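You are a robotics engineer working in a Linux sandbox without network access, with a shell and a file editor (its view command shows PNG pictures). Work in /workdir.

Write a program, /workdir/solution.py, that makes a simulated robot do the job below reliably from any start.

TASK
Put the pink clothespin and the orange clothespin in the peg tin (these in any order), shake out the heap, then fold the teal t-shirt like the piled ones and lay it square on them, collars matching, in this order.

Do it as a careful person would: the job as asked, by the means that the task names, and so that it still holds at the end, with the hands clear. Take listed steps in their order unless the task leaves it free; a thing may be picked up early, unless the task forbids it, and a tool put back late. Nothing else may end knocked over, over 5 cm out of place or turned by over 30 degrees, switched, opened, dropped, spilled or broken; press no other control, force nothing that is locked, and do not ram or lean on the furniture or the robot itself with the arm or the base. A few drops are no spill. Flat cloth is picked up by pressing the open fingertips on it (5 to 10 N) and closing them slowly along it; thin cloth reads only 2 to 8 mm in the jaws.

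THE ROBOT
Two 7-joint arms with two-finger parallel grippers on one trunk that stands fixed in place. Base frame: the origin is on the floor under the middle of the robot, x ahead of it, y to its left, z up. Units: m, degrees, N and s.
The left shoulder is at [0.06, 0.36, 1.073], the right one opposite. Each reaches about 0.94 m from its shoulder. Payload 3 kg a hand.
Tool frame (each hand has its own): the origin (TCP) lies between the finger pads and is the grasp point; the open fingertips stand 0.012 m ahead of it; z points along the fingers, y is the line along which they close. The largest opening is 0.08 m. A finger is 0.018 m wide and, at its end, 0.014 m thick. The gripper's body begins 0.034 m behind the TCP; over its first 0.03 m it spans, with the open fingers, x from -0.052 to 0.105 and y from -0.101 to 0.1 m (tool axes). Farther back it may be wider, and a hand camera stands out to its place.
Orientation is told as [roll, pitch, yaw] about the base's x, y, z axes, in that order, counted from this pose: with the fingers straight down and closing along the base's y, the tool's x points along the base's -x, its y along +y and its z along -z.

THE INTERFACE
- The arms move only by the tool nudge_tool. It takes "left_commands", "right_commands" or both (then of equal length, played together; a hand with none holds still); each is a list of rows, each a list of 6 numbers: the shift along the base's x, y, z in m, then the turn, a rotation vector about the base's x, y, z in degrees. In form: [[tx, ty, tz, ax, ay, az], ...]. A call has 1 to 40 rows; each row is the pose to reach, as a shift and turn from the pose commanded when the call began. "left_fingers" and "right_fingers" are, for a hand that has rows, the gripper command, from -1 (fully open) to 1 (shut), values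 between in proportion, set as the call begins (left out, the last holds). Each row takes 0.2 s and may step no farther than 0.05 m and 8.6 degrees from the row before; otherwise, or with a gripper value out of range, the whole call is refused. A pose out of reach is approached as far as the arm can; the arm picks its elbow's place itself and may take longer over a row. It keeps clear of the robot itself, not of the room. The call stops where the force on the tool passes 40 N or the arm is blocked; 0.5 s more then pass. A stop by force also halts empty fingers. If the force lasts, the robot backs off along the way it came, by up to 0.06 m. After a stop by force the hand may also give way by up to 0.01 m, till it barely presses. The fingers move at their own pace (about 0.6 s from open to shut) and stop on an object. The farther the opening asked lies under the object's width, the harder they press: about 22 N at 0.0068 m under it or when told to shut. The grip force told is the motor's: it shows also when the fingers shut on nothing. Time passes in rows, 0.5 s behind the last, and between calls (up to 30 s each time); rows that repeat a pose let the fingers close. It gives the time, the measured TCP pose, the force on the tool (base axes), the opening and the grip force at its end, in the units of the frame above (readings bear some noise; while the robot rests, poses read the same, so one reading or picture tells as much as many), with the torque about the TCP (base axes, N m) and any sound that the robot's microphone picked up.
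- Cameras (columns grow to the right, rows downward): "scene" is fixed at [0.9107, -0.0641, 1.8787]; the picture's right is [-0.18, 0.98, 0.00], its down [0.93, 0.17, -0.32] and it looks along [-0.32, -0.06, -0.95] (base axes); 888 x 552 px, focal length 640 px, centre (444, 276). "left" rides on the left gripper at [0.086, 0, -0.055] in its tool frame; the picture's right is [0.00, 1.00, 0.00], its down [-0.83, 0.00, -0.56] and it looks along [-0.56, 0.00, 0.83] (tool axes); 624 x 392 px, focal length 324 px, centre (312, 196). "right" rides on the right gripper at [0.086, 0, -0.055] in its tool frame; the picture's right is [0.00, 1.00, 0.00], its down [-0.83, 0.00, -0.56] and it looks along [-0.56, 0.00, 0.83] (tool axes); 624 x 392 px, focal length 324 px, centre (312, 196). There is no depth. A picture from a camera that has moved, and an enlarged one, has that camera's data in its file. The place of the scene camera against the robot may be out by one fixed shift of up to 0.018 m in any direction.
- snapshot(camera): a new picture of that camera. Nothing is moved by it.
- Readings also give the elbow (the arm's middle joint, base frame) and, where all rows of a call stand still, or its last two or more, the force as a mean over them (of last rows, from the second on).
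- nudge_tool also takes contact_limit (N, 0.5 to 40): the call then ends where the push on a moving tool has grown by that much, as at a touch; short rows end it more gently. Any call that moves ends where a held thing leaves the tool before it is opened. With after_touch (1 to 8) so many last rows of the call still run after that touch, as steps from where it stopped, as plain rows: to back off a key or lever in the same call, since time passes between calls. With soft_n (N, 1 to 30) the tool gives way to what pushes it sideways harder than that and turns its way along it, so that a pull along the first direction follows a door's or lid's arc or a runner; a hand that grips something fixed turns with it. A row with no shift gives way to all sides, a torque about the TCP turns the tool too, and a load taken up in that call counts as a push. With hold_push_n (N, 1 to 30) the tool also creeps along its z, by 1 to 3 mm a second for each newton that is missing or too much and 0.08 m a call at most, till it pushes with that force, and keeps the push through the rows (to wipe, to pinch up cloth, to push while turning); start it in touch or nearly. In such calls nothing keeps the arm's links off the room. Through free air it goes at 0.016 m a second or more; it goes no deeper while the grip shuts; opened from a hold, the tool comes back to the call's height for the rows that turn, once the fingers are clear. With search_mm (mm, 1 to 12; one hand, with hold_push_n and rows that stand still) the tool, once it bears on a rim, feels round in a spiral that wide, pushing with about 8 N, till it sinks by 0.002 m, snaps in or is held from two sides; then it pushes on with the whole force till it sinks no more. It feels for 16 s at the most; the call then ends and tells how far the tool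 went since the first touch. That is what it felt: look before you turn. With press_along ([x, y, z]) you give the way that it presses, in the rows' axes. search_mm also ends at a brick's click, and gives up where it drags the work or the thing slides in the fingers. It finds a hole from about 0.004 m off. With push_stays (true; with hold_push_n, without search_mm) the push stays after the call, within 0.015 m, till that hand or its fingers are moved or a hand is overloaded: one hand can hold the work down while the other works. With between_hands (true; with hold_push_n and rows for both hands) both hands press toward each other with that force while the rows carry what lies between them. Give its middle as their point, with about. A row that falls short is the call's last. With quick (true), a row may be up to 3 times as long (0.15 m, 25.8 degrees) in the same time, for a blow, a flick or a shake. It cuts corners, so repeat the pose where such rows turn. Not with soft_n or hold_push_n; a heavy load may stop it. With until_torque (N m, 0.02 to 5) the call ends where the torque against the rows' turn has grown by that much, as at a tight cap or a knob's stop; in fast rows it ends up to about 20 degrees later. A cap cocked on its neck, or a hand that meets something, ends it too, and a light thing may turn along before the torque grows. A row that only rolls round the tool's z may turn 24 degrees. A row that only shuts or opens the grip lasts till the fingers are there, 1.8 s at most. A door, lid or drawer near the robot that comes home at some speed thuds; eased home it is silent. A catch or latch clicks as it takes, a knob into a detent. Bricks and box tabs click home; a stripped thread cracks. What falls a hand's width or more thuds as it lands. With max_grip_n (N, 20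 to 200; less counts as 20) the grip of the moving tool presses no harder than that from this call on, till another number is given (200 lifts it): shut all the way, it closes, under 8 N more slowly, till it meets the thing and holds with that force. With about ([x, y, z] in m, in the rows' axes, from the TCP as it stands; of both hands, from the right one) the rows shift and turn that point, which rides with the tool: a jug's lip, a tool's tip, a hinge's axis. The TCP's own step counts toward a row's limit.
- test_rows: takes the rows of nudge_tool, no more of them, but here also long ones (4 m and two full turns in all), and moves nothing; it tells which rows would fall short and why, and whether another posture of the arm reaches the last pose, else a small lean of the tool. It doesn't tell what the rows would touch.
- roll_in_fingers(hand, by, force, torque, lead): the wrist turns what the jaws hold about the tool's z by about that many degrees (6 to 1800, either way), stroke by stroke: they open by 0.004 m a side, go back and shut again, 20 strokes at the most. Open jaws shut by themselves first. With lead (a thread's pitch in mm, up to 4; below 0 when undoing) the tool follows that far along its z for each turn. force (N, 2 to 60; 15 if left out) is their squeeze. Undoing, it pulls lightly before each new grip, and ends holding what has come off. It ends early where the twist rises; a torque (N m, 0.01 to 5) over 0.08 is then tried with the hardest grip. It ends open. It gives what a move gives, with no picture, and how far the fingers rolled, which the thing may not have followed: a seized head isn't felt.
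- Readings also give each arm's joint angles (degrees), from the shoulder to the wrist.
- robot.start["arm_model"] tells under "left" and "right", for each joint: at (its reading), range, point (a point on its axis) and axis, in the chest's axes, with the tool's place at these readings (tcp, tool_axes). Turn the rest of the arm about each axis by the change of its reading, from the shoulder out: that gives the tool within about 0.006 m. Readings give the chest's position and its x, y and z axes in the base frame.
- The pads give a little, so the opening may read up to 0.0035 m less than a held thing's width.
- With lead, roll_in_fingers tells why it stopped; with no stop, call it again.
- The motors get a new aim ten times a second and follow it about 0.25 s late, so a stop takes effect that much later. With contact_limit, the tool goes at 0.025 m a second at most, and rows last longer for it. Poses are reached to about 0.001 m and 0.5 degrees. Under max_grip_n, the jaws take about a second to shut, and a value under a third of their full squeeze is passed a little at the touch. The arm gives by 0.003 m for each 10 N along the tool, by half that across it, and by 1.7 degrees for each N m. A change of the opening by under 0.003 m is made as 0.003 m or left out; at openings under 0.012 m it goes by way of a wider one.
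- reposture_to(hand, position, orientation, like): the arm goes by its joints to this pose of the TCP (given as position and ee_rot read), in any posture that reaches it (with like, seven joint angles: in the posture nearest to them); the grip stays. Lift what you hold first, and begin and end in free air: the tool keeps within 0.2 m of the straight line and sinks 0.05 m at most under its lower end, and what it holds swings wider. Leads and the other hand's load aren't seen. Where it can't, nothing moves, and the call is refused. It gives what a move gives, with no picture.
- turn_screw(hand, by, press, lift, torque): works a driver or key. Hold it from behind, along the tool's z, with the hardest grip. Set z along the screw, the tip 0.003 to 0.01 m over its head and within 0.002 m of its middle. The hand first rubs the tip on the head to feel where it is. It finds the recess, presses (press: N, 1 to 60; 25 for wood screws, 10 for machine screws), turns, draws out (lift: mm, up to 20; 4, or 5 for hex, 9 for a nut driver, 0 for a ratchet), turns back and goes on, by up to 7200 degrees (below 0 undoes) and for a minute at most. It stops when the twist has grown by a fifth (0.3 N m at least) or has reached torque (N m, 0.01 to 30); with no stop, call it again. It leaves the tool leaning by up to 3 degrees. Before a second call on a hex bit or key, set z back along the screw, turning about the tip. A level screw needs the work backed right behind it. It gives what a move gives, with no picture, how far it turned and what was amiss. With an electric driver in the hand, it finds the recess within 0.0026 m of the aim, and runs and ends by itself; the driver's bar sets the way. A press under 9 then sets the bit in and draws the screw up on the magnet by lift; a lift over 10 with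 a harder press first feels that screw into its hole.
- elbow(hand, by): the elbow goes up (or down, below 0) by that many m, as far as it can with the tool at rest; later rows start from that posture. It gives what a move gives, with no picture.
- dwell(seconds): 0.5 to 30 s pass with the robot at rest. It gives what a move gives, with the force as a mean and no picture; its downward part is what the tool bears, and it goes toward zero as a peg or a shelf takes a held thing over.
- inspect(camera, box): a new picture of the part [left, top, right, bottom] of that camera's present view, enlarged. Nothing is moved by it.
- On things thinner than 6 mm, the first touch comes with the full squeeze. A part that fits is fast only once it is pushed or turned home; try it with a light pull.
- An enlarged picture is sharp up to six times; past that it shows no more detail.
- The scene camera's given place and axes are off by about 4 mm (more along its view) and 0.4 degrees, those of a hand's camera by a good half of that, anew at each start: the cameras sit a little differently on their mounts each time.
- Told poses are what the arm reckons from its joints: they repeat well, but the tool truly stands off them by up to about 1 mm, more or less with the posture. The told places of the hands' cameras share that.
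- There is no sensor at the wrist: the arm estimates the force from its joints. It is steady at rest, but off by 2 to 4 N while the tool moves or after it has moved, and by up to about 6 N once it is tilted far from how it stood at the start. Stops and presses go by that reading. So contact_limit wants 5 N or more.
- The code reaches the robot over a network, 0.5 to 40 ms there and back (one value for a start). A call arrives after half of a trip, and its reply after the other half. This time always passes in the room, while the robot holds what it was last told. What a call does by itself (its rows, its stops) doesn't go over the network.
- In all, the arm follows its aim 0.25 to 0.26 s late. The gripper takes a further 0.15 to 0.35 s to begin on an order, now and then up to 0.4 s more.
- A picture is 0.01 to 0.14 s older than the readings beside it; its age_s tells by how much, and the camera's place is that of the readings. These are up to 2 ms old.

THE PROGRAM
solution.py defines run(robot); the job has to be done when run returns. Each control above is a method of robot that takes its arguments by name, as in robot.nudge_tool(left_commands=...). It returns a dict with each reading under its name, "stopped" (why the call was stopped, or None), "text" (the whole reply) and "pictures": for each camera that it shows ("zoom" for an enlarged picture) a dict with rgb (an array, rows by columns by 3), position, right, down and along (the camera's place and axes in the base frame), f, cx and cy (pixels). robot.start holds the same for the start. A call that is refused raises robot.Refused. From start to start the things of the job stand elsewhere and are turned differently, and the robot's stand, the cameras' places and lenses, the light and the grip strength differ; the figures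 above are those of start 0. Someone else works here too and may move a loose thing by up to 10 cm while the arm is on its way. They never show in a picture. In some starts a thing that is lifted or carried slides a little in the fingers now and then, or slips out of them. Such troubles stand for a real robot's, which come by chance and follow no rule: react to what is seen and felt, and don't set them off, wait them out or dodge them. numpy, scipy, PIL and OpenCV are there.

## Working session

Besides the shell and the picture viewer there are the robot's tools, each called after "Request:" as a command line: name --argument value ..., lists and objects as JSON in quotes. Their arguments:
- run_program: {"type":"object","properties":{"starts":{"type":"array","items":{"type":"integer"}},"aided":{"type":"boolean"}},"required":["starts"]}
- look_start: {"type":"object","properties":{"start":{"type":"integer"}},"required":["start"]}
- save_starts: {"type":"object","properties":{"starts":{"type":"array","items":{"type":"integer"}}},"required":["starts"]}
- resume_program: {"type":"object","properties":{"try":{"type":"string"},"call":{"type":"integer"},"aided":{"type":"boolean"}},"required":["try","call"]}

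Start 0 reads:
time: 0.0
left_position: [0.5046, 0.1084, 1.1282]
left_ee_rot: [0.0, 0.0, 0.0]
left_wrist_force: [0.0, 0.0, 0.0]
left_ft_torque: [0.0, 0.0, 0.0]
left_finger_gap: 0.08
left_gripper_force: 0.1
left_joint angles: [23.7, -8.5, 5.5, 119.7, 0.9, 68.7, 28.8]
left_elbow: [0.089, 0.3391, 1.398]
right_position: [0.4436, -0.267, 1.0641]
right_ee_rot: [0.0, 0.1, 0.2]
right_wrist_force: [0.0, 0.0, 0.0]
right_ft_torque: [0.0, 0.0, 0.0]
right_finger_gap: 0.08
right_gripper_force: 0.0
right_joint angles: [7.3, -26.5, 6.0, 146.5, 3.1, 60.1, 10.9]
right_elbow: [-0.0079, -0.3602, 1.3918]
chest position: [-0.0001, 0.0001, 1.0731]
chest axes: [[1.0, 0.0, 0.0], [0.0, 1.0, 0.0], [0.0, 0.0, 1.0]]
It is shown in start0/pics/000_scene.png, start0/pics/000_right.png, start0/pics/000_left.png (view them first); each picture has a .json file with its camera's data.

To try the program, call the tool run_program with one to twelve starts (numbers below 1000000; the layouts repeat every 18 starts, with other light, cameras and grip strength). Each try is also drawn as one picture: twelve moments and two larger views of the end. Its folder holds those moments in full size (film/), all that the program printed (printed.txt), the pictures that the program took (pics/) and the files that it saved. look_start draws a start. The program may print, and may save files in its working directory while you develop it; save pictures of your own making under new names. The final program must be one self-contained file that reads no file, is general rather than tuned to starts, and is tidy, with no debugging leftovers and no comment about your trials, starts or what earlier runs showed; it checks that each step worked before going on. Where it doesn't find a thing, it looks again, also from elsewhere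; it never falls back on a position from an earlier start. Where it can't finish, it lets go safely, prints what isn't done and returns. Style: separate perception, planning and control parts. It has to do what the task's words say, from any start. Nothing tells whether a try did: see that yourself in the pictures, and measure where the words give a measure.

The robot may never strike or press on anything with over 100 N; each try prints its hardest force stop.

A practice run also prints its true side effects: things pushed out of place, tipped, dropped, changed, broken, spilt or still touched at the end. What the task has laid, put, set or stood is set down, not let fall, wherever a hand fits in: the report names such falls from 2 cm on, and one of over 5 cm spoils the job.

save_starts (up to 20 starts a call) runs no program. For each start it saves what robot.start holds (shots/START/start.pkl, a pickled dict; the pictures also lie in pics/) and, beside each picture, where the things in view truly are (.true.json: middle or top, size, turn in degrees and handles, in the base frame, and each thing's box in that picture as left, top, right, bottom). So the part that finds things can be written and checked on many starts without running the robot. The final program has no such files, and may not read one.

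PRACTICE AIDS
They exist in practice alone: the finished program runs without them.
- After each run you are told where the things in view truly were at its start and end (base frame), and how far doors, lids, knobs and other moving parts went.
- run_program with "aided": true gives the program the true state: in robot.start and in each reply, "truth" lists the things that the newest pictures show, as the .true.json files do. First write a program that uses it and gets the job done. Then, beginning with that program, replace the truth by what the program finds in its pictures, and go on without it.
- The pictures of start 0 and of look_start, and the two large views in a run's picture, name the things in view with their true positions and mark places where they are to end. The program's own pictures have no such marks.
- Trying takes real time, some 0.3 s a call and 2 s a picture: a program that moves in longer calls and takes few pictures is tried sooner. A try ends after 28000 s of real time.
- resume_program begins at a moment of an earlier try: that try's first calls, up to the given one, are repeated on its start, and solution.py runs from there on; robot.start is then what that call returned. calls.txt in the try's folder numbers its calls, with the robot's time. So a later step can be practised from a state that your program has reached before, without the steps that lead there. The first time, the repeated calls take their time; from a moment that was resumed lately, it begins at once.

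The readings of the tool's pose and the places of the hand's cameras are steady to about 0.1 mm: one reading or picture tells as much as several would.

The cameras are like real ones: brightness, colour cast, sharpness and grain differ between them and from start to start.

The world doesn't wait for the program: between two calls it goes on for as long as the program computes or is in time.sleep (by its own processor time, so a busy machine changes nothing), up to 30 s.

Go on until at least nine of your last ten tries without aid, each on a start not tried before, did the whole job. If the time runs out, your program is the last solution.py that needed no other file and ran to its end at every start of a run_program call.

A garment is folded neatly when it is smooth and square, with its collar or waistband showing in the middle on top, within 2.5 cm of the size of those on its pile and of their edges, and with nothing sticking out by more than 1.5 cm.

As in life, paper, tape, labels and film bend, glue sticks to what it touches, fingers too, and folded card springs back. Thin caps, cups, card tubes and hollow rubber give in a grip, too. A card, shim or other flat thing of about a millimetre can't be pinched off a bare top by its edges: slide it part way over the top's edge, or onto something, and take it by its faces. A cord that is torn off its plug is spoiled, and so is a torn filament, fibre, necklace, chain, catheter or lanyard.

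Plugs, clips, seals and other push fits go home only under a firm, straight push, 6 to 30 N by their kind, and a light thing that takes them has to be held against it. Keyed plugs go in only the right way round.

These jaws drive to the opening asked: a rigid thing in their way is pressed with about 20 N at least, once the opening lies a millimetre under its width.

```bash
cd /workdir; ls -laR . | head -50; cat start0/pics/*.json; nproc; free -g; python3 -c "import numpy, scipy, cv2, PIL; print(numpy.__version__, scipy.__version__, cv2.__version__, PIL.__version__)"; pip list 2>/dev/null
```

```text
.:
total 16
drwxr-xr-x  4 agent agent 4096 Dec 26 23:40 .
drwxr-xr-x 22 root  root  4096 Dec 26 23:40 ..
drwxr-xr-x  2 agent agent 4096 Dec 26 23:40 pics
drwxr-xr-x  3 agent agent 4096 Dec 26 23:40 start0

./pics:
total 8
drwxr-xr-x 2 agent agent 4096 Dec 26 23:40 .
drwxr-xr-x 4 agent agent 4096 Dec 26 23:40 ..

./start0:
total 12
drwxr-xr-x 3 agent agent 4096 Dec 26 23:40 .
drwxr-xr-x 4 agent agent 4096 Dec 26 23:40 ..
drwxr-xr-x 2 agent agent 4096 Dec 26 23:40 pics

./start0/pics:
total 1428
drwxr-xr-x 2 agent agent   4096 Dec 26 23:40 .
drwxr-xr-x 3 agent agent   4096 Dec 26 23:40 ..
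-rw-r--r-- 1 agent agent    196 Jan  1  1970 000_left.json
-rw-r--r-- 1 agent agent 348609 Jan  1  1970 000_left.png
-rw-r--r-- 1 agent agent    195 Jan  1  1970 000_right.json
-rw-r--r-- 1 agent agent 341680 Jan  1  1970 000_right.png
-rw-r--r-- 1 agent agent    198 Jan  1  1970 000_scene.json
-rw-r--r-- 1 agent agent 742447 Jan  1  1970 000_scene.png
{"position": [0.4184, 0.108, 1.1826], "right": [-0.0001, 1.0, -0.0016], "down": [0.8268, 0.0009, 0.5624], "along": [0.5624, -0.0014, -0.8268], "f": 324.3, "cx": 312.0, "cy": 196.0, "age_s": 0.038}{"position": [0.3585, -0.2671, 1.1179], "right": [-0.0037, 1.0, -0.0024], "down": [0.828, 0.0044, 0.5606], "along": [0.5606, 0.0001, -0.828], "f": 324.3, "cx": 312.0, "cy": 196.0, "age_s": 0.048}{"position": [0.9107, -0.0641, 1.8787], "right": [-0.1784, 0.984, 0.0], "down": [0.9311, 0.1689, -0.3233], "along": [-0.3181, -0.0577, -0.9463], "f": 640.2, "cx": 444.0, "cy": 276.0, "age_s": 0.028}2
               total        used        free      shared  buff/cache   available
Mem:               3           0           3           0           0           3
Swap:              0           0           0
2.3.5 1.16.1 4.12.0 12.3.0
```

View /workdir/start0/pics/000_scene.png

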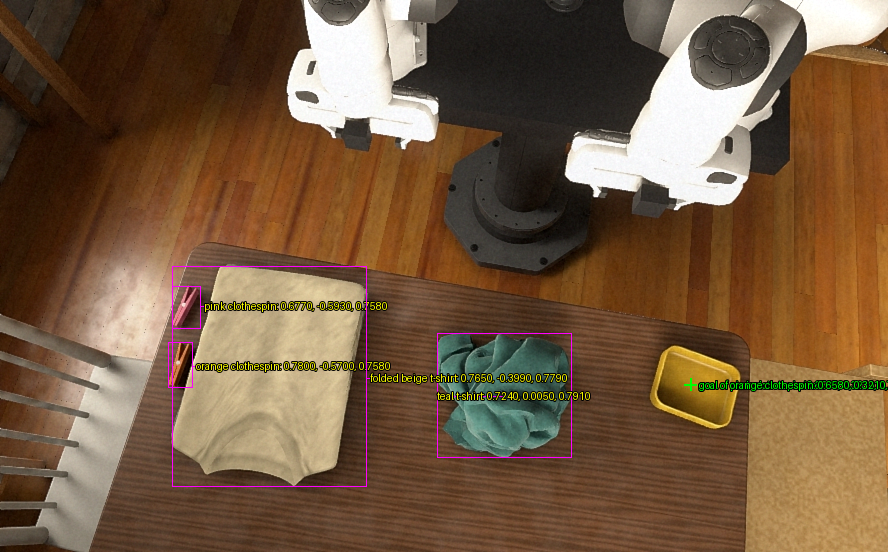

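View /workdir/start0/pics/000_right.png

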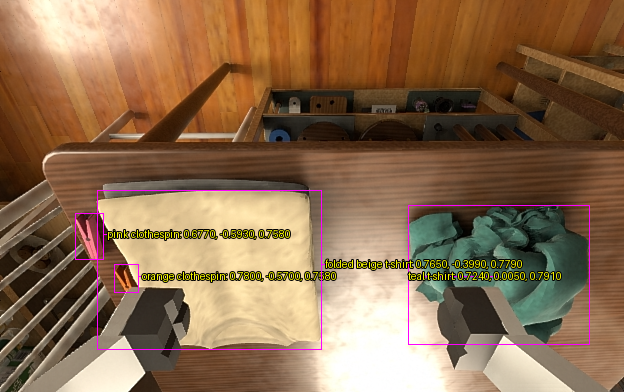

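View /workdir/start0/pics/000_left.png

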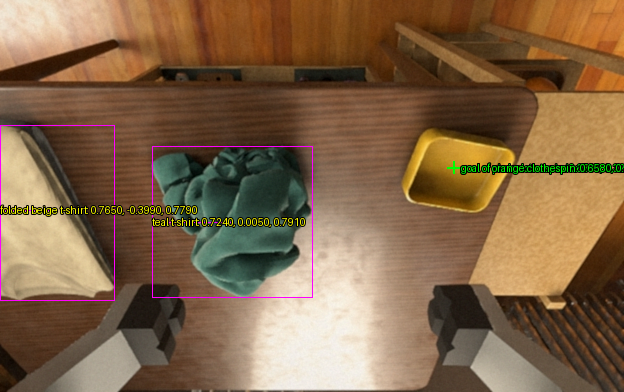

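Request:
save_starts --starts '[0,1,2,3,4,5,6,7,8,9,10,11,12,13,14,15,16,17]'

```text
shots/0: start.pkl, pics/000_scene.true.json, pics/000_right.true.json, pics/000_left.true.json
shots/1: start.pkl, pics/000_scene.true.json, pics/000_right.true.json, pics/000_left.true.json
shots/2: start.pkl, pics/000_scene.true.json, pics/000_right.true.json, pics/000_left.true.json
shots/3: start.pkl, pics/000_scene.true.json, pics/000_right.true.json, pics/000_left.true.json
shots/4: start.pkl, pics/000_scene.true.json, pics/000_right.true.json, pics/000_left.true.json
shots/5: start.pkl, pics/000_scene.true.json, pics/000_right.true.json, pics/000_left.true.json
shots/6: start.pkl, pics/000_scene.true.json, pics/000_right.true.json, pics/000_left.true.json
shots/7: start.pkl, pics/000_scene.true.json, pics/000_right.true.json, pics/000_left.true.json
shots/8: start.pkl, pics/000_scene.true.json, pics/000_right.true.json, pics/000_left.true.json
shots/9: start.pkl, pics/000_scene.true.json, pics/000_right.true.json, pics/000_left.true.json
shots/10: start.pkl, pics/000_scene.true.json, pics/000_right.true.json, pics/000_left.true.json
shots/11: start.pkl, pics/000_scene.true.json, pics/000_right.true.json, pics/000_left.true.json
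shots/12: start.pkl, pics/000_scene.true.json, pics/000_right.true.json, pics/000_left.true.json
shots/13: start.pkl, pics/000_scene.true.json, pics/000_right.true.json, pics/000_left.true.json
shots/14: start.pkl, pics/000_scene.true.json, pics/000_right.true.json, pics/000_left.true.json
shots/15: start.pkl, pics/000_scene.true.json, pics/000_right.true.json, pics/000_left.true.json
shots/16: start.pkl, pics/000_scene.true.json, pics/000_right.true.json, pics/000_left.true.json
shots/17: start.pkl, pics/000_scene.true.json, pics/000_right.true.json, pics/000_left.true.json
```

```bash
cd /workdir; ls shots/0 shots/0/pics; cat shots/0/pics/000_scene.true.json; echo; python3 -c "
import pickle
d=pickle.load(open('shots/0/start.pkl','rb'))
for k,v in d.items():
    if k=='pictures':
        for c,p in v.items(): print(c,{a:(b if a!='rgb' else b.shape) for a,b in p.items()})
    else: print(k,':',v)
"
mkdir -p tmp
python3 -c "
import cv2,numpy as np
for part in range(2):
  ims=[cv2.resize(cv2.imread(f'shots/{i}/pics/000_scene.png'),(592,368),interpolation=cv2.INTER_AREA) for i in range(part*9,part*9+9)]
  cv2.imwrite(f'tmp/m{part}.jpg',np.vstack([np.hstack(ims[r*3:r*3+3]) for r in range(3)]))
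"
```

```text
shots/0:
pics
start.pkl

shots/0/pics:
000_left.json
000_left.png
000_left.true.json
000_right.json
000_right.png
000_right.true.json
000_scene.json
000_scene.png
000_scene.true.json
{"time_s": 0.0, "things": [{"name": "pink clothespin", "centre": [0.677, -0.593, 0.758], "size": [0.018, 0.076, 0.016], "yaw": -98.0, "tilt": 0, "foot_top_z": [0.75, 0.766], "box": [172, 286, 200, 328]}, {"name": "peg tin inside", "top": [0.658, 0.321, 0.754], "size": [0.124, 0.104], "yaw": -101.0}, {"name": "orange clothespin", "centre": [0.78, -0.57, 0.758], "size": [0.018, 0.076, 0.016], "yaw": -90.0, "tilt": 0, "foot_top_z": [0.75, 0.766], "box": [168, 342, 192, 387]}, {"name": "teal t-shirt", "centre": [0.724, 0.005, 0.791], "corners": [[0.789, 0.09, 0.808], [0.624, 0.069, 0.758], [0.649, -0.124, 0.759], [0.827, -0.066, 0.759]], "top_z": 0.881, "own_corners": [[0.629, -0.008, 0.759], [0.732, 0.027, 0.751], [0.638, -0.102, 0.758], [0.649, 0.069, 0.751]], "lies_open": 0.12, "neck": [0.83, -0.029, 0.754], "box": [437, 333, 571, 457]}, {"name": "folded beige t-shirt", "centre": [0.765, -0.399, 0.779], "size": [0.286, 0.372, 0.02], "yaw": -87.0, "tilt": 0, "foot_top_z": [0.77, 0.789], "box": [172, 266, 366, 486]}]}
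stopped : None
text : time: 0.0
left_position: [0.5046, 0.1084, 1.1282]
left_ee_rot: [0.0, 0.0, 0.0]
left_wrist_force: [0.0, 0.0, 0.0]
left_ft_torque: [0.0, 0.0, 0.0]
left_finger_gap: 0.08
left_gripper_force: 0.1
left_joint angles: [23.7, -8.5, 5.5, 119.7, 0.9, 68.7, 28.8]
left_elbow: [0.089, 0.3391, 1.398]
right_position: [0.4436, -0.267, 1.0641]
right_ee_rot: [0.0, 0.1, 0.2]
right_wrist_force: [0.0, 0.0, 0.0]
right_ft_torque: [0.0, 0.0, 0.0]
right_finger_gap: 0.08
right_gripper_force: 0.0
right_joint angles: [7.3, -26.5, 6.0, 146.5, 3.1, 60.1, 10.9]
right_elbow: [-0.0079, -0.3602, 1.3918]
chest position: [-0.0001, 0.0001, 1.0731]
chest axes: [[1.0, 0.0, 0.0], [0.0, 1.0, 0.0], [0.0, 0.0, 1.0]]
time : 0.0
left_position : [0.5046, 0.1084, 1.1282]
left_ee_rot : [0.0, 0.0, 0.0]
left_wrist_force : [0.0, 0.0, 0.0]
left_ft_torque : [0.0, 0.0, 0.0]
left_finger_gap : 0.08
left_gripper_force : 0.1
left_joint angles : [23.7, -8.5, 5.5, 119.7, 0.9, 68.7, 28.8]
left_elbow : [0.089, 0.3391, 1.398]
right_position : [0.4436, -0.267, 1.0641]
right_ee_rot : [0.0, 0.1, 0.2]
right_wrist_force : [0.0, 0.0, 0.0]
right_ft_torque : [0.0, 0.0, 0.0]
right_finger_gap : 0.08
right_gripper_force : 0.0
right_joint angles : [7.3, -26.5, 6.0, 146.5, 3.1, 60.1, 10.9]
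right_elbow : [-0.0079, -0.3602, 1.3918]
chest position : [-0.0001, 0.0001, 1.0731]
chest axes : [[1.0, 0.0, 0.0], [0.0, 1.0, 0.0], [0.0, 0.0, 1.0]]
scene {'position': array([ 0.9107, -0.0641,  1.8787]), 'right': array([-0.1784,  0.984 ,  0.    ]), 'down': array([ 0.9311,  0.1689, -0.3233]), 'along': array([-0.3181, -0.0577, -0.9463]), 'f': 640.2, 'cx': 444.0, 'cy': 276.0, 'age_s': 0.028, 'rgb': (552, 888, 3)}
right {'position': array([ 0.3585, -0.2671,  1.1179]), 'right': array([-0.0037,  1.    , -0.0024]), 'down': array([0.828 , 0.0044, 0.5606]), 'along': array([ 5.606e-01,  1.000e-04, -8.280e-01]), 'f': 324.3, 'cx': 312.0, 'cy': 196.0, 'age_s': 0.048, 'rgb': (392, 624, 3)}
left {'position': array([0.4184, 0.108 , 1.1826]), 'right': array([-1.0e-04,  1.0e+00, -1.6e-03]), 'down': array([0.8268, 0.0009, 0.5624]), 'along': array([ 0.5624, -0.0014, -0.8268]), 'f': 324.3, 'cx': 312.0, 'cy': 196.0, 'age_s': 0.038, 'rgb': (392, 624, 3)}
arm_model : {'left': {'at': [23.72, -8.48, 5.5, 119.74, 0.88, 68.71, 28.85], 'range': [[-164.0, 164.0], [-99.0, 99.0], [-164.0, 164.0], [6.0, 174.0], [-164.0, 164.0], [-33.0, 179.0], [-209.0, 119.0]], 'point': [[0.06, 0.36, 0.0], [0.06, 0.36, 0.0], [0.0173, 0.3787, 0.3125], [0.0885, 0.3388, 0.3247], [0.4275, 0.1507, 0.2621], [0.4275, 0.1507, 0.2621], [0.5046, 0.1082, 0.1551]], 'axis': [[0.0, 0.0, -1.0], [0.4022, 0.9155, 0.0], [0.135, -0.0593, -0.9891], [0.4872, 0.8732, 0.0141], [-0.8161, 0.4495, 0.3631], [0.4824, 0.8759, -0.0001], [0.0, 0.0001, 1.0]], 'slides': [False, False, False, False, False, False, False], 'tcp': [0.5046, 0.1082, 0.0551], 'tool_axes': [[-1.0, -0.0001, 0.0], [-0.0001, 1.0, -0.0001], [0.0, -0.0001, -1.0]]}, 'right': {'at': [7.26, -26.51, 6.0, 146.49, 3.07, 60.05, 10.9], 'range': [[-164.0, 164.0], [-99.0, 99.0], [-164.0, 164.0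], [6.0, 174.0], [-164.0, 164.0], [-33.0, 179.0], [-209.0, 119.0]], 'point': [[0.06, -0.36, 0.0], [0.06, -0.36, 0.0], [-0.0799, -0.3778, 0.2828], [-0.0082, -0.36, 0.3194], [0.3576, -0.2838, 0.1983], [0.3576, -0.2838, 0.1983], [0.4437, -0.2669, 0.0911]], 'axis': [[0.0, 0.0, 1.0], [-0.1263, 0.992, 0.0], [-0.4429, -0.0564, 0.8948], [-0.2185, 0.9747, -0.0467], [0.8493, 0.1664, -0.501], [-0.1925, 0.9813, -0.0004], [-0.002, -0.0008, -1.0]], 'slides': [False, False, False, False, False, False, False], 'tcp': [0.4435, -0.267, -0.0089], 'tool_axes': [[-1.0, -0.0034, 0.002], [-0.0034, 1.0, -0.0008], [-0.002, -0.0008, -1.0]]}}
```

View /workdir/tmp/m0.jpg

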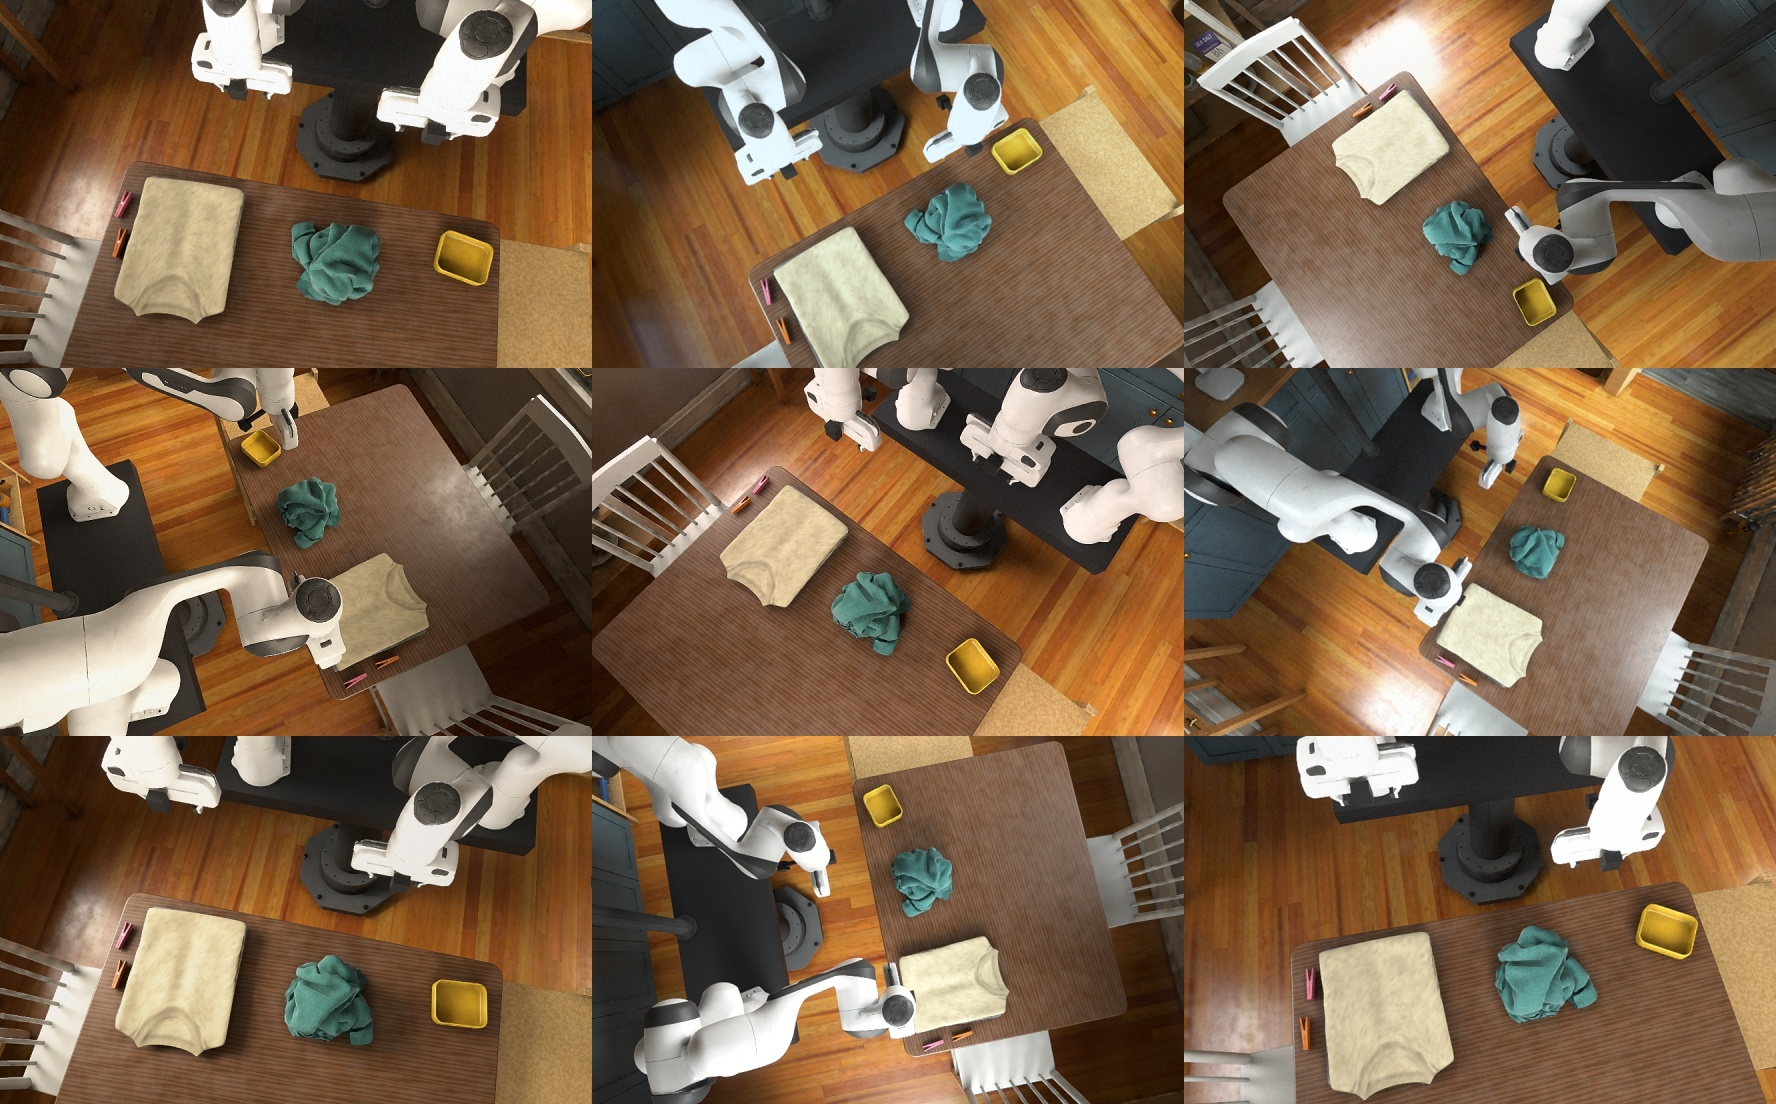

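View /workdir/tmp/m1.jpg

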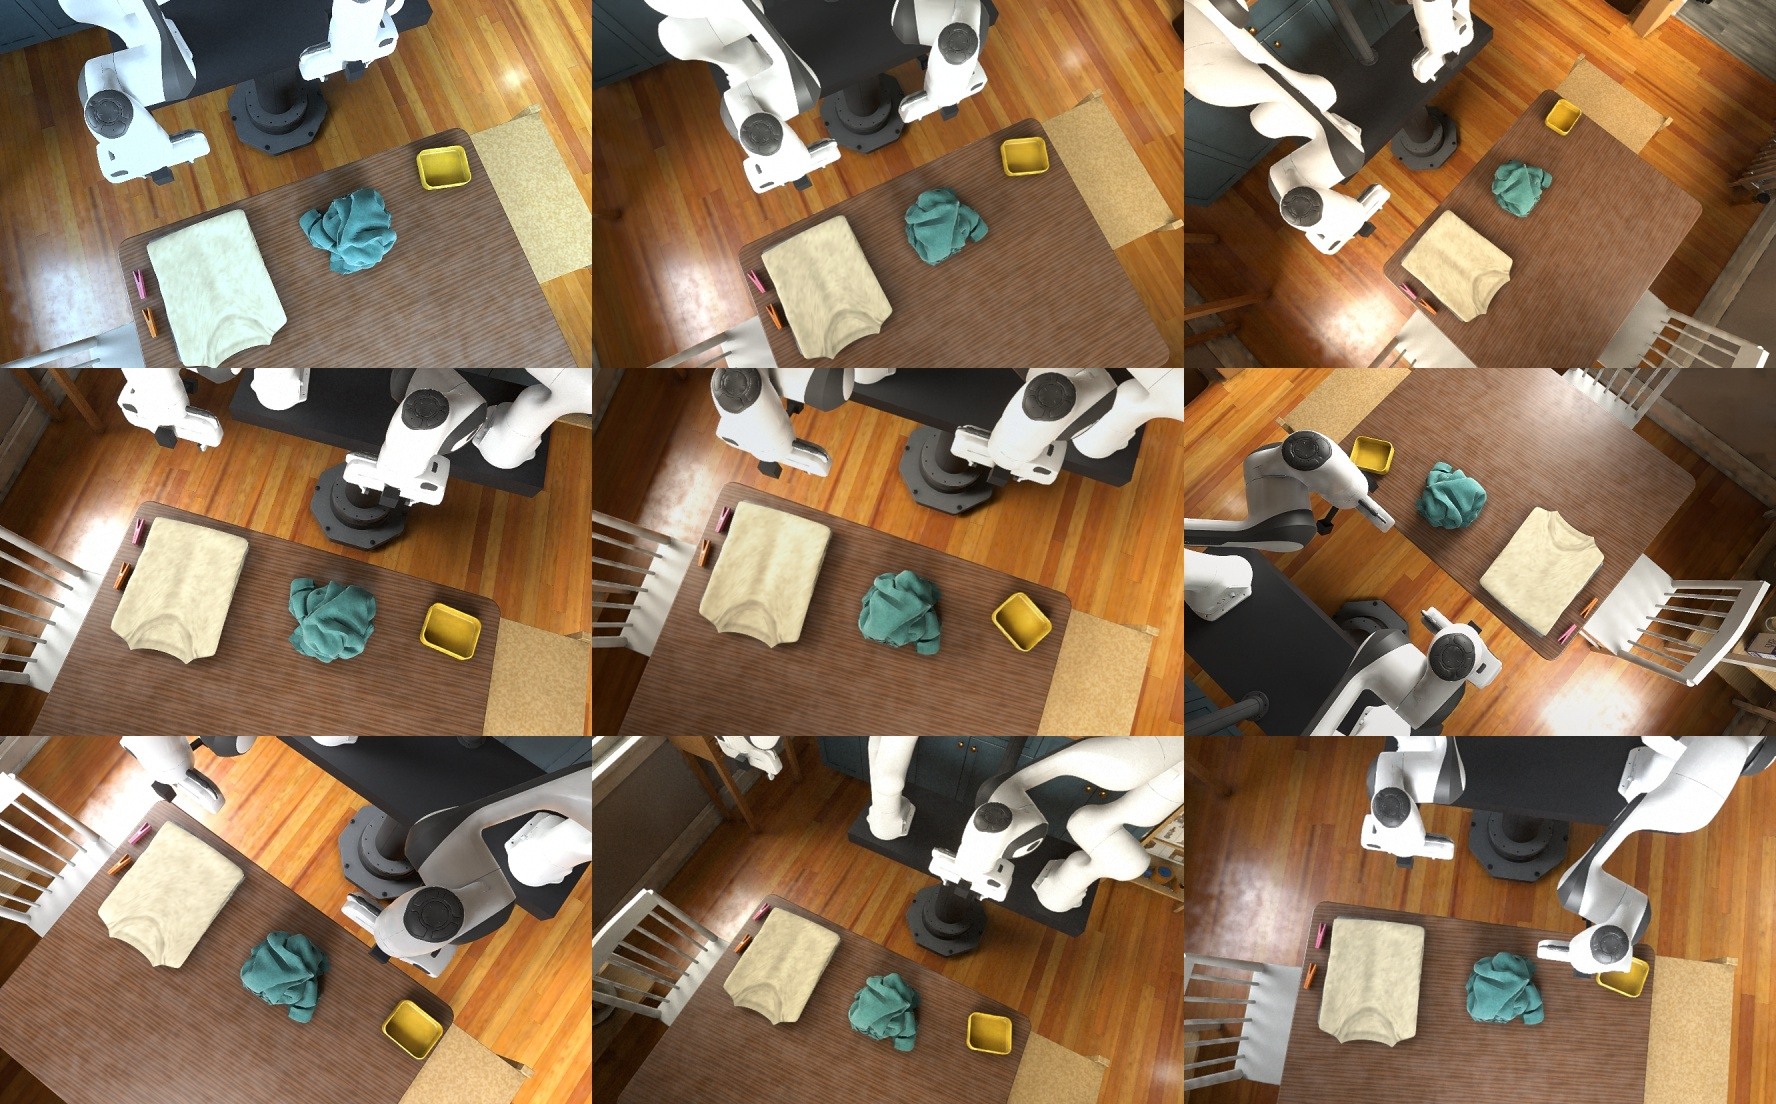

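```bash
cd /workdir; python3 -c "
import json,pickle,numpy as np
for i in range(18):
    T={}
    for c in ['scene','left','right']:
        for t in json.load(open(f'shots/{i}/pics/000_{c}.true.json'))['things']: T[t['name']]=t
    d=pickle.load(open(f'shots/{i}/start.pkl','rb'))
    s=''
    for n,t in sorted(T.items()):
        if 'teal' in n: s+=f\" teal{t['centre']} neck{t['neck']} top{t['top_z']}\"
        else: s+=f\" {n.split()[0]+n.split()[1][:2]}{t.get('centre',t.get('top'))}{t['yaw']:.0f}\"+(str(t['size']) if 'fold' in n else '')
    print(i,s)
    print('    cam',d['pictures']['scene']['position'],d['pictures']['scene']['f'],d['pictures']['left']['f'],'L',d['left_position'],d['left_ee_rot'],'R',d['right_position'],d['right_ee_rot'],d['chest position'])
"
```

```text
0  foldedbe[0.765, -0.399, 0.779]-87[0.286, 0.372, 0.02] orangecl[0.78, -0.57, 0.758]-90 pegti[0.658, 0.321, 0.754]-101 pinkcl[0.677, -0.593, 0.758]-98 teal[0.724, 0.005, 0.791] neck[0.83, -0.029, 0.754] top0.881
    cam [ 0.9107 -0.0641  1.8787] 640.2 324.3 L [0.5046, 0.1084, 1.1282] [0.0, 0.0, 0.0] R [0.4436, -0.267, 1.0641] [0.0, 0.1, 0.2] [-0.0001, 0.0001, 1.0731]
1  foldedbe[0.765, -0.399, 0.779]-87[0.286, 0.372, 0.02] orangecl[0.757, -0.592, 0.758]-94 pegti[0.631, 0.297, 0.767]-87 pegti[0.631, 0.297, 0.754]-87 pinkcl[0.633, -0.588, 0.758]-103 teal[0.724, 0.005, 0.791] neck[0.83, -0.029, 0.754] top0.881
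    cam [ 0.8835 -0.3186  2.2152] 713.8 324.3 L [0.6081, 0.0428, 1.1158] [-0.1, 0.0, 0.0] R [0.4324, -0.3504, 1.0741] [0.0, 0.0, 0.0] [-0.0, 0.0001, 1.0729]
2  orangecl[0.763, -0.578, 0.758]-90 pegti[0.659, 0.321, 0.767]-98 pegti[0.659, 0.321, 0.754]-98 pinkcl[0.65, -0.58, 0.758]-80 teal[0.736, -0.025, 0.791] neck[0.63, 0.009, 0.754] top0.881
    cam [ 0.6293 -0.0334  1.9844] 517.6 324.3 L [0.5667, 0.1061, 1.07] [0.0, 0.0, 0.0] R [0.2883, -0.7124, 1.0521] [0.0, -0.1, -0.1] [-0.0001, 0.0, 1.0733]
3  foldedbe[0.765, -0.399, 0.779]-87[0.286, 0.372, 0.02] foldedgr[0.77, -0.405, 0.759]-90[0.286, 0.372, 0.02] orangecl[0.747, -0.575, 0.758]-91 pegti[0.659, 0.318, 0.767]-68 pegti[0.659, 0.318, 0.754]-68 pinkcl[0.632, -0.586, 0.758]-86 teal[0.724, 0.005, 0.791] neck[0.83, -0.029, 0.754] top0.881
    cam [ 0.4801 -0.4824  1.8477] 495.4 324.3 L [0.6719, 0.1152, 1.0894] [0.0, 0.0, 0.0] R [0.5436, -0.4106, 1.0714] [0.0, 0.0, 0.0] [-0.0001, -0.0, 1.073]
4  foldedbe[0.76, -0.366, 0.779]-88[0.286, 0.372, 0.02] foldedgr[0.766, -0.373, 0.759]-91[0.286, 0.372, 0.02] orangecl[0.74, -0.591, 0.758]-93 pegti[0.682, 0.314, 0.754]-106 pinkcl[0.643, -0.592, 0.758]-82 teal[0.736, -0.025, 0.791] neck[0.63, 0.009, 0.754] top0.881
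    cam [0.8522 0.1357 1.8697] 535.6 324.3 L [0.3334, 0.0429, 1.1211] [0.1, 0.0, 0.1] R [0.4685, -0.3028, 1.0923] [0.0, 0.0, 0.0] [-0.0001, -0.0002, 1.0729]
5  foldedbe[0.765, -0.399, 0.779]-87[0.286, 0.372, 0.02] foldedgr[0.77, -0.405, 0.759]-90[0.286, 0.372, 0.02] orangecl[0.772, -0.595, 0.758]-84 pegti[0.679, 0.298, 0.767]-84 pegti[0.679, 0.298, 0.754]-84 pinkcl[0.664, -0.587, 0.758]-85 teal[0.736, -0.025, 0.791] neck[0.63, 0.009, 0.754] top0.881
    cam [ 0.6894 -0.3655  1.8807] 404.1 324.3 L [0.4792, 0.0798, 1.0335] [0.0, 0.0, 0.1] R [0.5765, -0.36, 1.0798] [0.0, 0.1, 0.0] [0.0, 0.0001, 1.073]
6  orangecl[0.78, -0.57, 0.758]-90 pegti[0.672, 0.308, 0.767]-85 pegti[0.672, 0.308, 0.754]-85 pinkcl[0.677, -0.592, 0.758]-96 teal[0.736, -0.025, 0.791] neck[0.63, 0.009, 0.754] top0.881
    cam [ 0.8774 -0.0618  1.8813] 639.2 324.3 L [0.4814, 0.0614, 1.0292] [0.0, 0.0, 0.0] R [0.4611, -0.4084, 1.1314] [0.0, 0.0, 0.0] [-0.0001, -0.0001, 1.073]
7  foldedbe[0.762, -0.393, 0.779]-88[0.286, 0.372, 0.02] foldedgr[0.769, -0.4, 0.759]-91[0.286, 0.372, 0.02] orangecl[0.75, -0.579, 0.758]-81 pegti[0.639, 0.294, 0.754]-74 pinkcl[0.642, -0.59, 0.758]-80 teal[0.724, 0.005, 0.791] neck[0.83, -0.029, 0.754] top0.881
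    cam [ 0.5577 -0.2511  2.2576] 620.0 324.3 L [0.4078, 0.0447, 1.0752] [0.0, 0.0, 0.0] R [0.5458, -0.3736, 1.0574] [0.1, 0.0, 0.0] [-0.0001, -0.0001, 1.0729]
8  orangecl[0.774, -0.589, 0.758]-88 pegti[0.678, 0.317, 0.767]-120 pegti[0.678, 0.317, 0.754]-120 pinkcl[0.657, -0.573, 0.758]-93 teal[0.736, -0.025, 0.791] neck[0.63, 0.009, 0.754] top0.881
    cam [ 0.9561 -0.1949  1.8655] 686.5 324.3 L [0.5684, 0.1079, 1.0236] [0.0, 0.0, 0.0] R [0.4108, -0.3221, 1.1244] [0.1, 0.0, -0.1] [-0.0001, -0.0001, 1.0731]
9  foldedbe[0.753, -0.388, 0.779]-87[0.286, 0.372, 0.02] foldedgr[0.758, -0.393, 0.759]-90[0.286, 0.372, 0.02] orangecl[0.775, -0.579, 0.758]-86 pegti[0.645, 0.303, 0.754]-101 pinkcl[0.673, -0.58, 0.758]-90 teal[0.724, 0.005, 0.791] neck[0.83, -0.029, 0.754] top0.881
    cam [ 0.8059 -0.2032  1.8886] 619.1 324.3 L [0.4058, 0.0589, 1.0538] [0.1, 0.1, -0.1] R [0.4863, -0.3701, 1.0394] [0.0, 0.1, 0.0] [-0.0, -0.0001, 1.073]
10  foldedbe[0.765, -0.399, 0.779]-87[0.286, 0.372, 0.02] foldedgr[0.77, -0.405, 0.759]-90[0.286, 0.372, 0.02] orangecl[0.774, -0.576, 0.758]-84 pegti[0.654, 0.312, 0.767]-109 pegti[0.654, 0.312, 0.754]-109 pinkcl[0.66, -0.587, 0.758]-76 teal[0.736, -0.025, 0.791] neck[0.63, 0.009, 0.754] top0.881
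    cam [ 0.7699 -0.2037  1.9061] 560.0 324.3 L [0.4815, 0.0589, 1.0399] [0.0, 0.0, 0.0] R [0.4946, -0.3049, 1.0428] [-0.1, 0.1, 0.0] [0.0002, -0.0001, 1.073]
11  foldedbe[0.765, -0.399, 0.779]-87[0.286, 0.372, 0.02] foldedgr[0.77, -0.405, 0.759]-90[0.286, 0.372, 0.02] orangecl[0.774, -0.59, 0.758]-86 pegti[0.684, 0.337, 0.754]-84 pinkcl[0.682, -0.598, 0.758]-90 teal[0.736, -0.025, 0.791] neck[0.63, 0.009, 0.754] top0.881
    cam [ 0.7724 -0.3005  1.9057] 429.6 324.3 L [0.3344, 0.0331, 1.1182] [0.0, 0.0, 0.0] R [0.4957, -0.453, 1.1214] [0.0, 0.1, -0.1] [-0.0001, -0.0001, 1.0729]
12  foldedbe[0.765, -0.399, 0.779]-87[0.286, 0.372, 0.02] foldedgr[0.77, -0.405, 0.759]-90[0.286, 0.372, 0.02] orangecl[0.777, -0.573, 0.758]-89 pegti[0.665, 0.298, 0.767]-97 pegti[0.665, 0.298, 0.754]-97 pinkcl[0.645, -0.584, 0.758]-81 teal[0.724, 0.005, 0.791] neck[0.83, -0.029, 0.754] top0.881
    cam [ 0.9325 -0.017   1.8503] 631.2 324.3 L [0.4837, 0.0357, 1.0423] [0.0, 0.0, 0.0] R [0.4974, -0.4284, 1.0629] [0.0, 0.0, 0.0] [-0.0001, -0.0, 1.0732]
13  foldedbe[0.765, -0.399, 0.779]-87[0.286, 0.372, 0.02] foldedgr[0.77, -0.405, 0.759]-90[0.286, 0.372, 0.02] orangecl[0.763, -0.59, 0.758]-82 pegti[0.657, 0.295, 0.754]-120 pinkcl[0.658, -0.577, 0.758]-90 teal[0.736, -0.025, 0.791] neck[0.63, 0.009, 0.754] top0.881
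    cam [ 0.7638 -0.0641  1.9069] 625.2 324.3 L [0.4057, 0.0612, 1.0945] [0.0, 0.1, 0.0] R [0.5336, -0.3445, 1.1048] [0.0, 0.0, 0.2] [-0.0, 0.0001, 1.073]
14  foldedbe[0.765, -0.399, 0.779]-87[0.286, 0.372, 0.02] orangecl[0.76, -0.597, 0.758]-90 pegti[0.673, 0.291, 0.754]-62 pinkcl[0.648, -0.595, 0.758]-94 teal[0.736, -0.025, 0.791] neck[0.63, 0.009, 0.754] top0.881
    cam [ 0.5171 -0.3312  1.8965] 521.6 324.3 L [0.524, 0.029, 1.1066] [0.1, 0.0, 0.1] R [0.4384, -0.3526, 1.0747] [-0.1, 0.1, 0.2] [-0.0001, -0.0001, 1.0729]
15  foldedbe[0.765, -0.399, 0.779]-87[0.286, 0.372, 0.02] foldedgr[0.77, -0.405, 0.759]-90[0.286, 0.372, 0.02] orangecl[0.778, -0.58, 0.758]-100 pegti[0.655, 0.338, 0.767]-92 pegti[0.655, 0.338, 0.754]-92 pinkcl[0.673, -0.593, 0.758]-97 teal[0.736, -0.025, 0.791] neck[0.63, 0.009, 0.754] top0.881
    cam [0.724  0.019  1.9161] 628.4 324.3 L [0.5711, 0.1062, 1.125] [0.0, 0.0, 0.0] R [0.5599, -0.3952, 1.1011] [0.0, 0.0, 0.0] [0.0, -0.0001, 1.0731]
16  orangecl[0.761, -0.576, 0.758]-96 pegti[0.654, 0.303, 0.754]-72 pinkcl[0.629, -0.589, 0.758]-99 teal[0.736, -0.025, 0.791] neck[0.63, 0.009, 0.754] top0.881
    cam [0.8861 0.0595 1.911 ] 518.8 324.3 L [0.4077, 0.0482, 1.1049] [0.0, -0.1, 0.0] R [0.2852, -0.7143, 1.073] [0.0, 0.0, 0.0] [-0.0, -0.0001, 1.0731]
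17  orangecl[0.771, -0.591, 0.758]-98 pegti[0.642, 0.323, 0.767]-105 pegti[0.642, 0.323, 0.754]-105 pinkcl[0.649, -0.581, 0.758]-94 teal[0.736, -0.025, 0.791] neck[0.63, 0.009, 0.754] top0.881
    cam [ 0.7609 -0.0898  2.2679] 758.3 324.3 L [0.6441, 0.129, 1.0905] [0.0, 0.0, 0.0] R [0.4559, -0.2872, 1.1282] [0.0, 0.0, 0.0] [-0.0, 0.0, 1.0729]
```

Request:
look_start --start 3

```text
time: 0.0
left_position: [0.6719, 0.1152, 1.0894]
left_ee_rot: [0.0, 0.0, 0.0]
left_wrist_force: [0.0, 0.0, 0.0]
left_ft_torque: [0.0, 0.0, 0.0]
left_finger_gap: 0.0802
left_gripper_force: 0.1
left_joint angles: [19.5, 19.1, 2.8, 90.1, -1.0, 70.8, 22.4]
left_elbow: [0.2302, 0.2961, 1.3451]
right_position: [0.5436, -0.4106, 1.0714]
right_ee_rot: [0.0, 0.0, 0.0]
right_wrist_force: [0.0, 0.0, 0.0]
right_ft_torque: [0.0, 0.0, 0.0]
right_finger_gap: 0.0802
right_gripper_force: 0.0
right_joint angles: [-6.2, -10.3, 0.2, 130.3, 0.0, 60.1, -6.0]
right_elbow: [0.0841, -0.3619, 1.399]
chest position: [-0.0001, -0.0, 1.073]
chest axes: [[1.0, 0.0, 0.0], [0.0, 1.0, 0.0], [0.0, 0.0, 1.0]]
pictures: runs/002_start3/pics/000_scene.png, runs/002_start3/pics/000_right.png, runs/002_start3/pics/000_left.png
```

View /workdir/runs/002_start3/pics/000_scene.png

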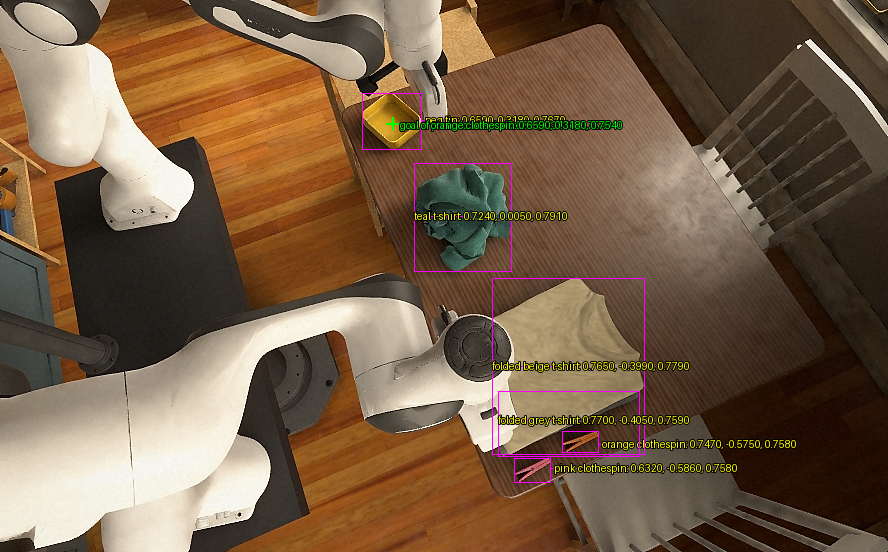

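```bash
cd /workdir; ls runs; python3 -c "
import cv2,numpy as np
a=cv2.imread('shots/0/pics/000_scene.png')[250:500,150:600]
b=cv2.imread('shots/8/pics/000_scene.png')[270:550,170:650]
a=cv2.resize(a,None,fx=3,fy=3,interpolation=cv2.INTER_CUBIC); b=cv2.resize(b,(a.shape[1],int(b.shape[0]*a.shape[1]/b.shape[1])),interpolation=cv2.INTER_CUBIC)
cv2.imwrite('tmp/a.jpg',np.vstack([a,b]))
"; python3 -c "
import json
for t in json.load(open('shots/2/pics/000_scene.true.json'))['things']: print(t)
for t in json.load(open('shots/3/pics/000_scene.true.json'))['things']: print(t)"
```

```text
002_start3
{'name': 'pink clothespin', 'centre': [0.65, -0.58, 0.758], 'size': [0.018, 0.076, 0.016], 'yaw': -80.0, 'tilt': 0, 'foot_top_z': [0.75, 0.766], 'box': [293, 124, 320, 151]}
{'name': 'peg tin inside', 'top': [0.659, 0.321, 0.754], 'size': [0.124, 0.104], 'yaw': -98.0}
{'name': 'orange clothespin', 'centre': [0.763, -0.578, 0.758], 'size': [0.018, 0.076, 0.016], 'yaw': -90.0, 'tilt': 0, 'foot_top_z': [0.75, 0.766], 'box': [253, 153, 284, 177]}
{'name': 'teal t-shirt', 'centre': [0.736, -0.025, 0.791], 'corners': [[0.811, 0.104, 0.759], [0.633, 0.046, 0.759], [0.671, -0.11, 0.808], [0.836, -0.089, 0.758]], 'top_z': 0.881, 'own_corners': [[0.831, -0.012, 0.759], [0.728, -0.047, 0.751], [0.822, 0.082, 0.758], [0.811, -0.089, 0.751]], 'lies_open': 0.12, 'neck': [0.63, 0.009, 0.754], 'box': [358, 301, 463, 413]}
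{'name': 'peg tin', 'centre': [0.659, 0.321, 0.767], 'size': [0.13, 0.11, 0.035], 'yaw': -98.0, 'tilt': 0, 'foot_top_z': [0.75, 0.785], 'box': [493, 417, 559, 489]}
{'name': 'pink clothespin', 'centre': [0.632, -0.586, 0.758], 'size': [0.018, 0.076, 0.016], 'yaw': -86.0, 'tilt': 0, 'foot_top_z': [0.75, 0.766], 'box': [514, 458, 550, 482]}
{'name': 'peg tin inside', 'top': [0.659, 0.318, 0.754], 'size': [0.124, 0.104], 'yaw': -68.0}
{'name': 'orange clothespin', 'centre': [0.747, -0.575, 0.758], 'size': [0.018, 0.076, 0.016], 'yaw': -91.0, 'tilt': 0, 'foot_top_z': [0.75, 0.766], 'box': [562, 431, 598, 452]}
{'name': 'teal t-shirt', 'centre': [0.724, 0.005, 0.791], 'corners': [[0.789, 0.09, 0.808], [0.624, 0.069, 0.758], [0.649, -0.124, 0.759], [0.827, -0.066, 0.759]], 'top_z': 0.881, 'own_corners': [[0.629, -0.008, 0.759], [0.732, 0.027, 0.751], [0.638, -0.102, 0.758], [0.649, 0.069, 0.751]], 'lies_open': 0.12, 'neck': [0.83, -0.029, 0.754], 'box': [414, 163, 511, 271]}
{'name': 'folded beige t-shirt', 'centre': [0.765, -0.399, 0.779], 'size': [0.286, 0.372, 0.02], 'yaw': -87.0, 'tilt': 0, 'foot_top_z': [0.77, 0.789], 'box': [492, 278, 644, 454]}
{'name': 'folded grey t-shirt', 'centre': [0.77, -0.405, 0.759], 'size': [0.286, 0.372, 0.02], 'yaw': -90.0, 'tilt': 0, 'foot_top_z': [0.746, 0.772], 'box': [498, 391, 639, 456]}
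{'name': 'peg tin', 'centre': [0.659, 0.318, 0.767], 'size': [0.13, 0.11, 0.035], 'yaw': -68.0, 'tilt': 0, 'foot_top_z': [0.75, 0.785], 'box': [362, 93, 421, 149]}
```

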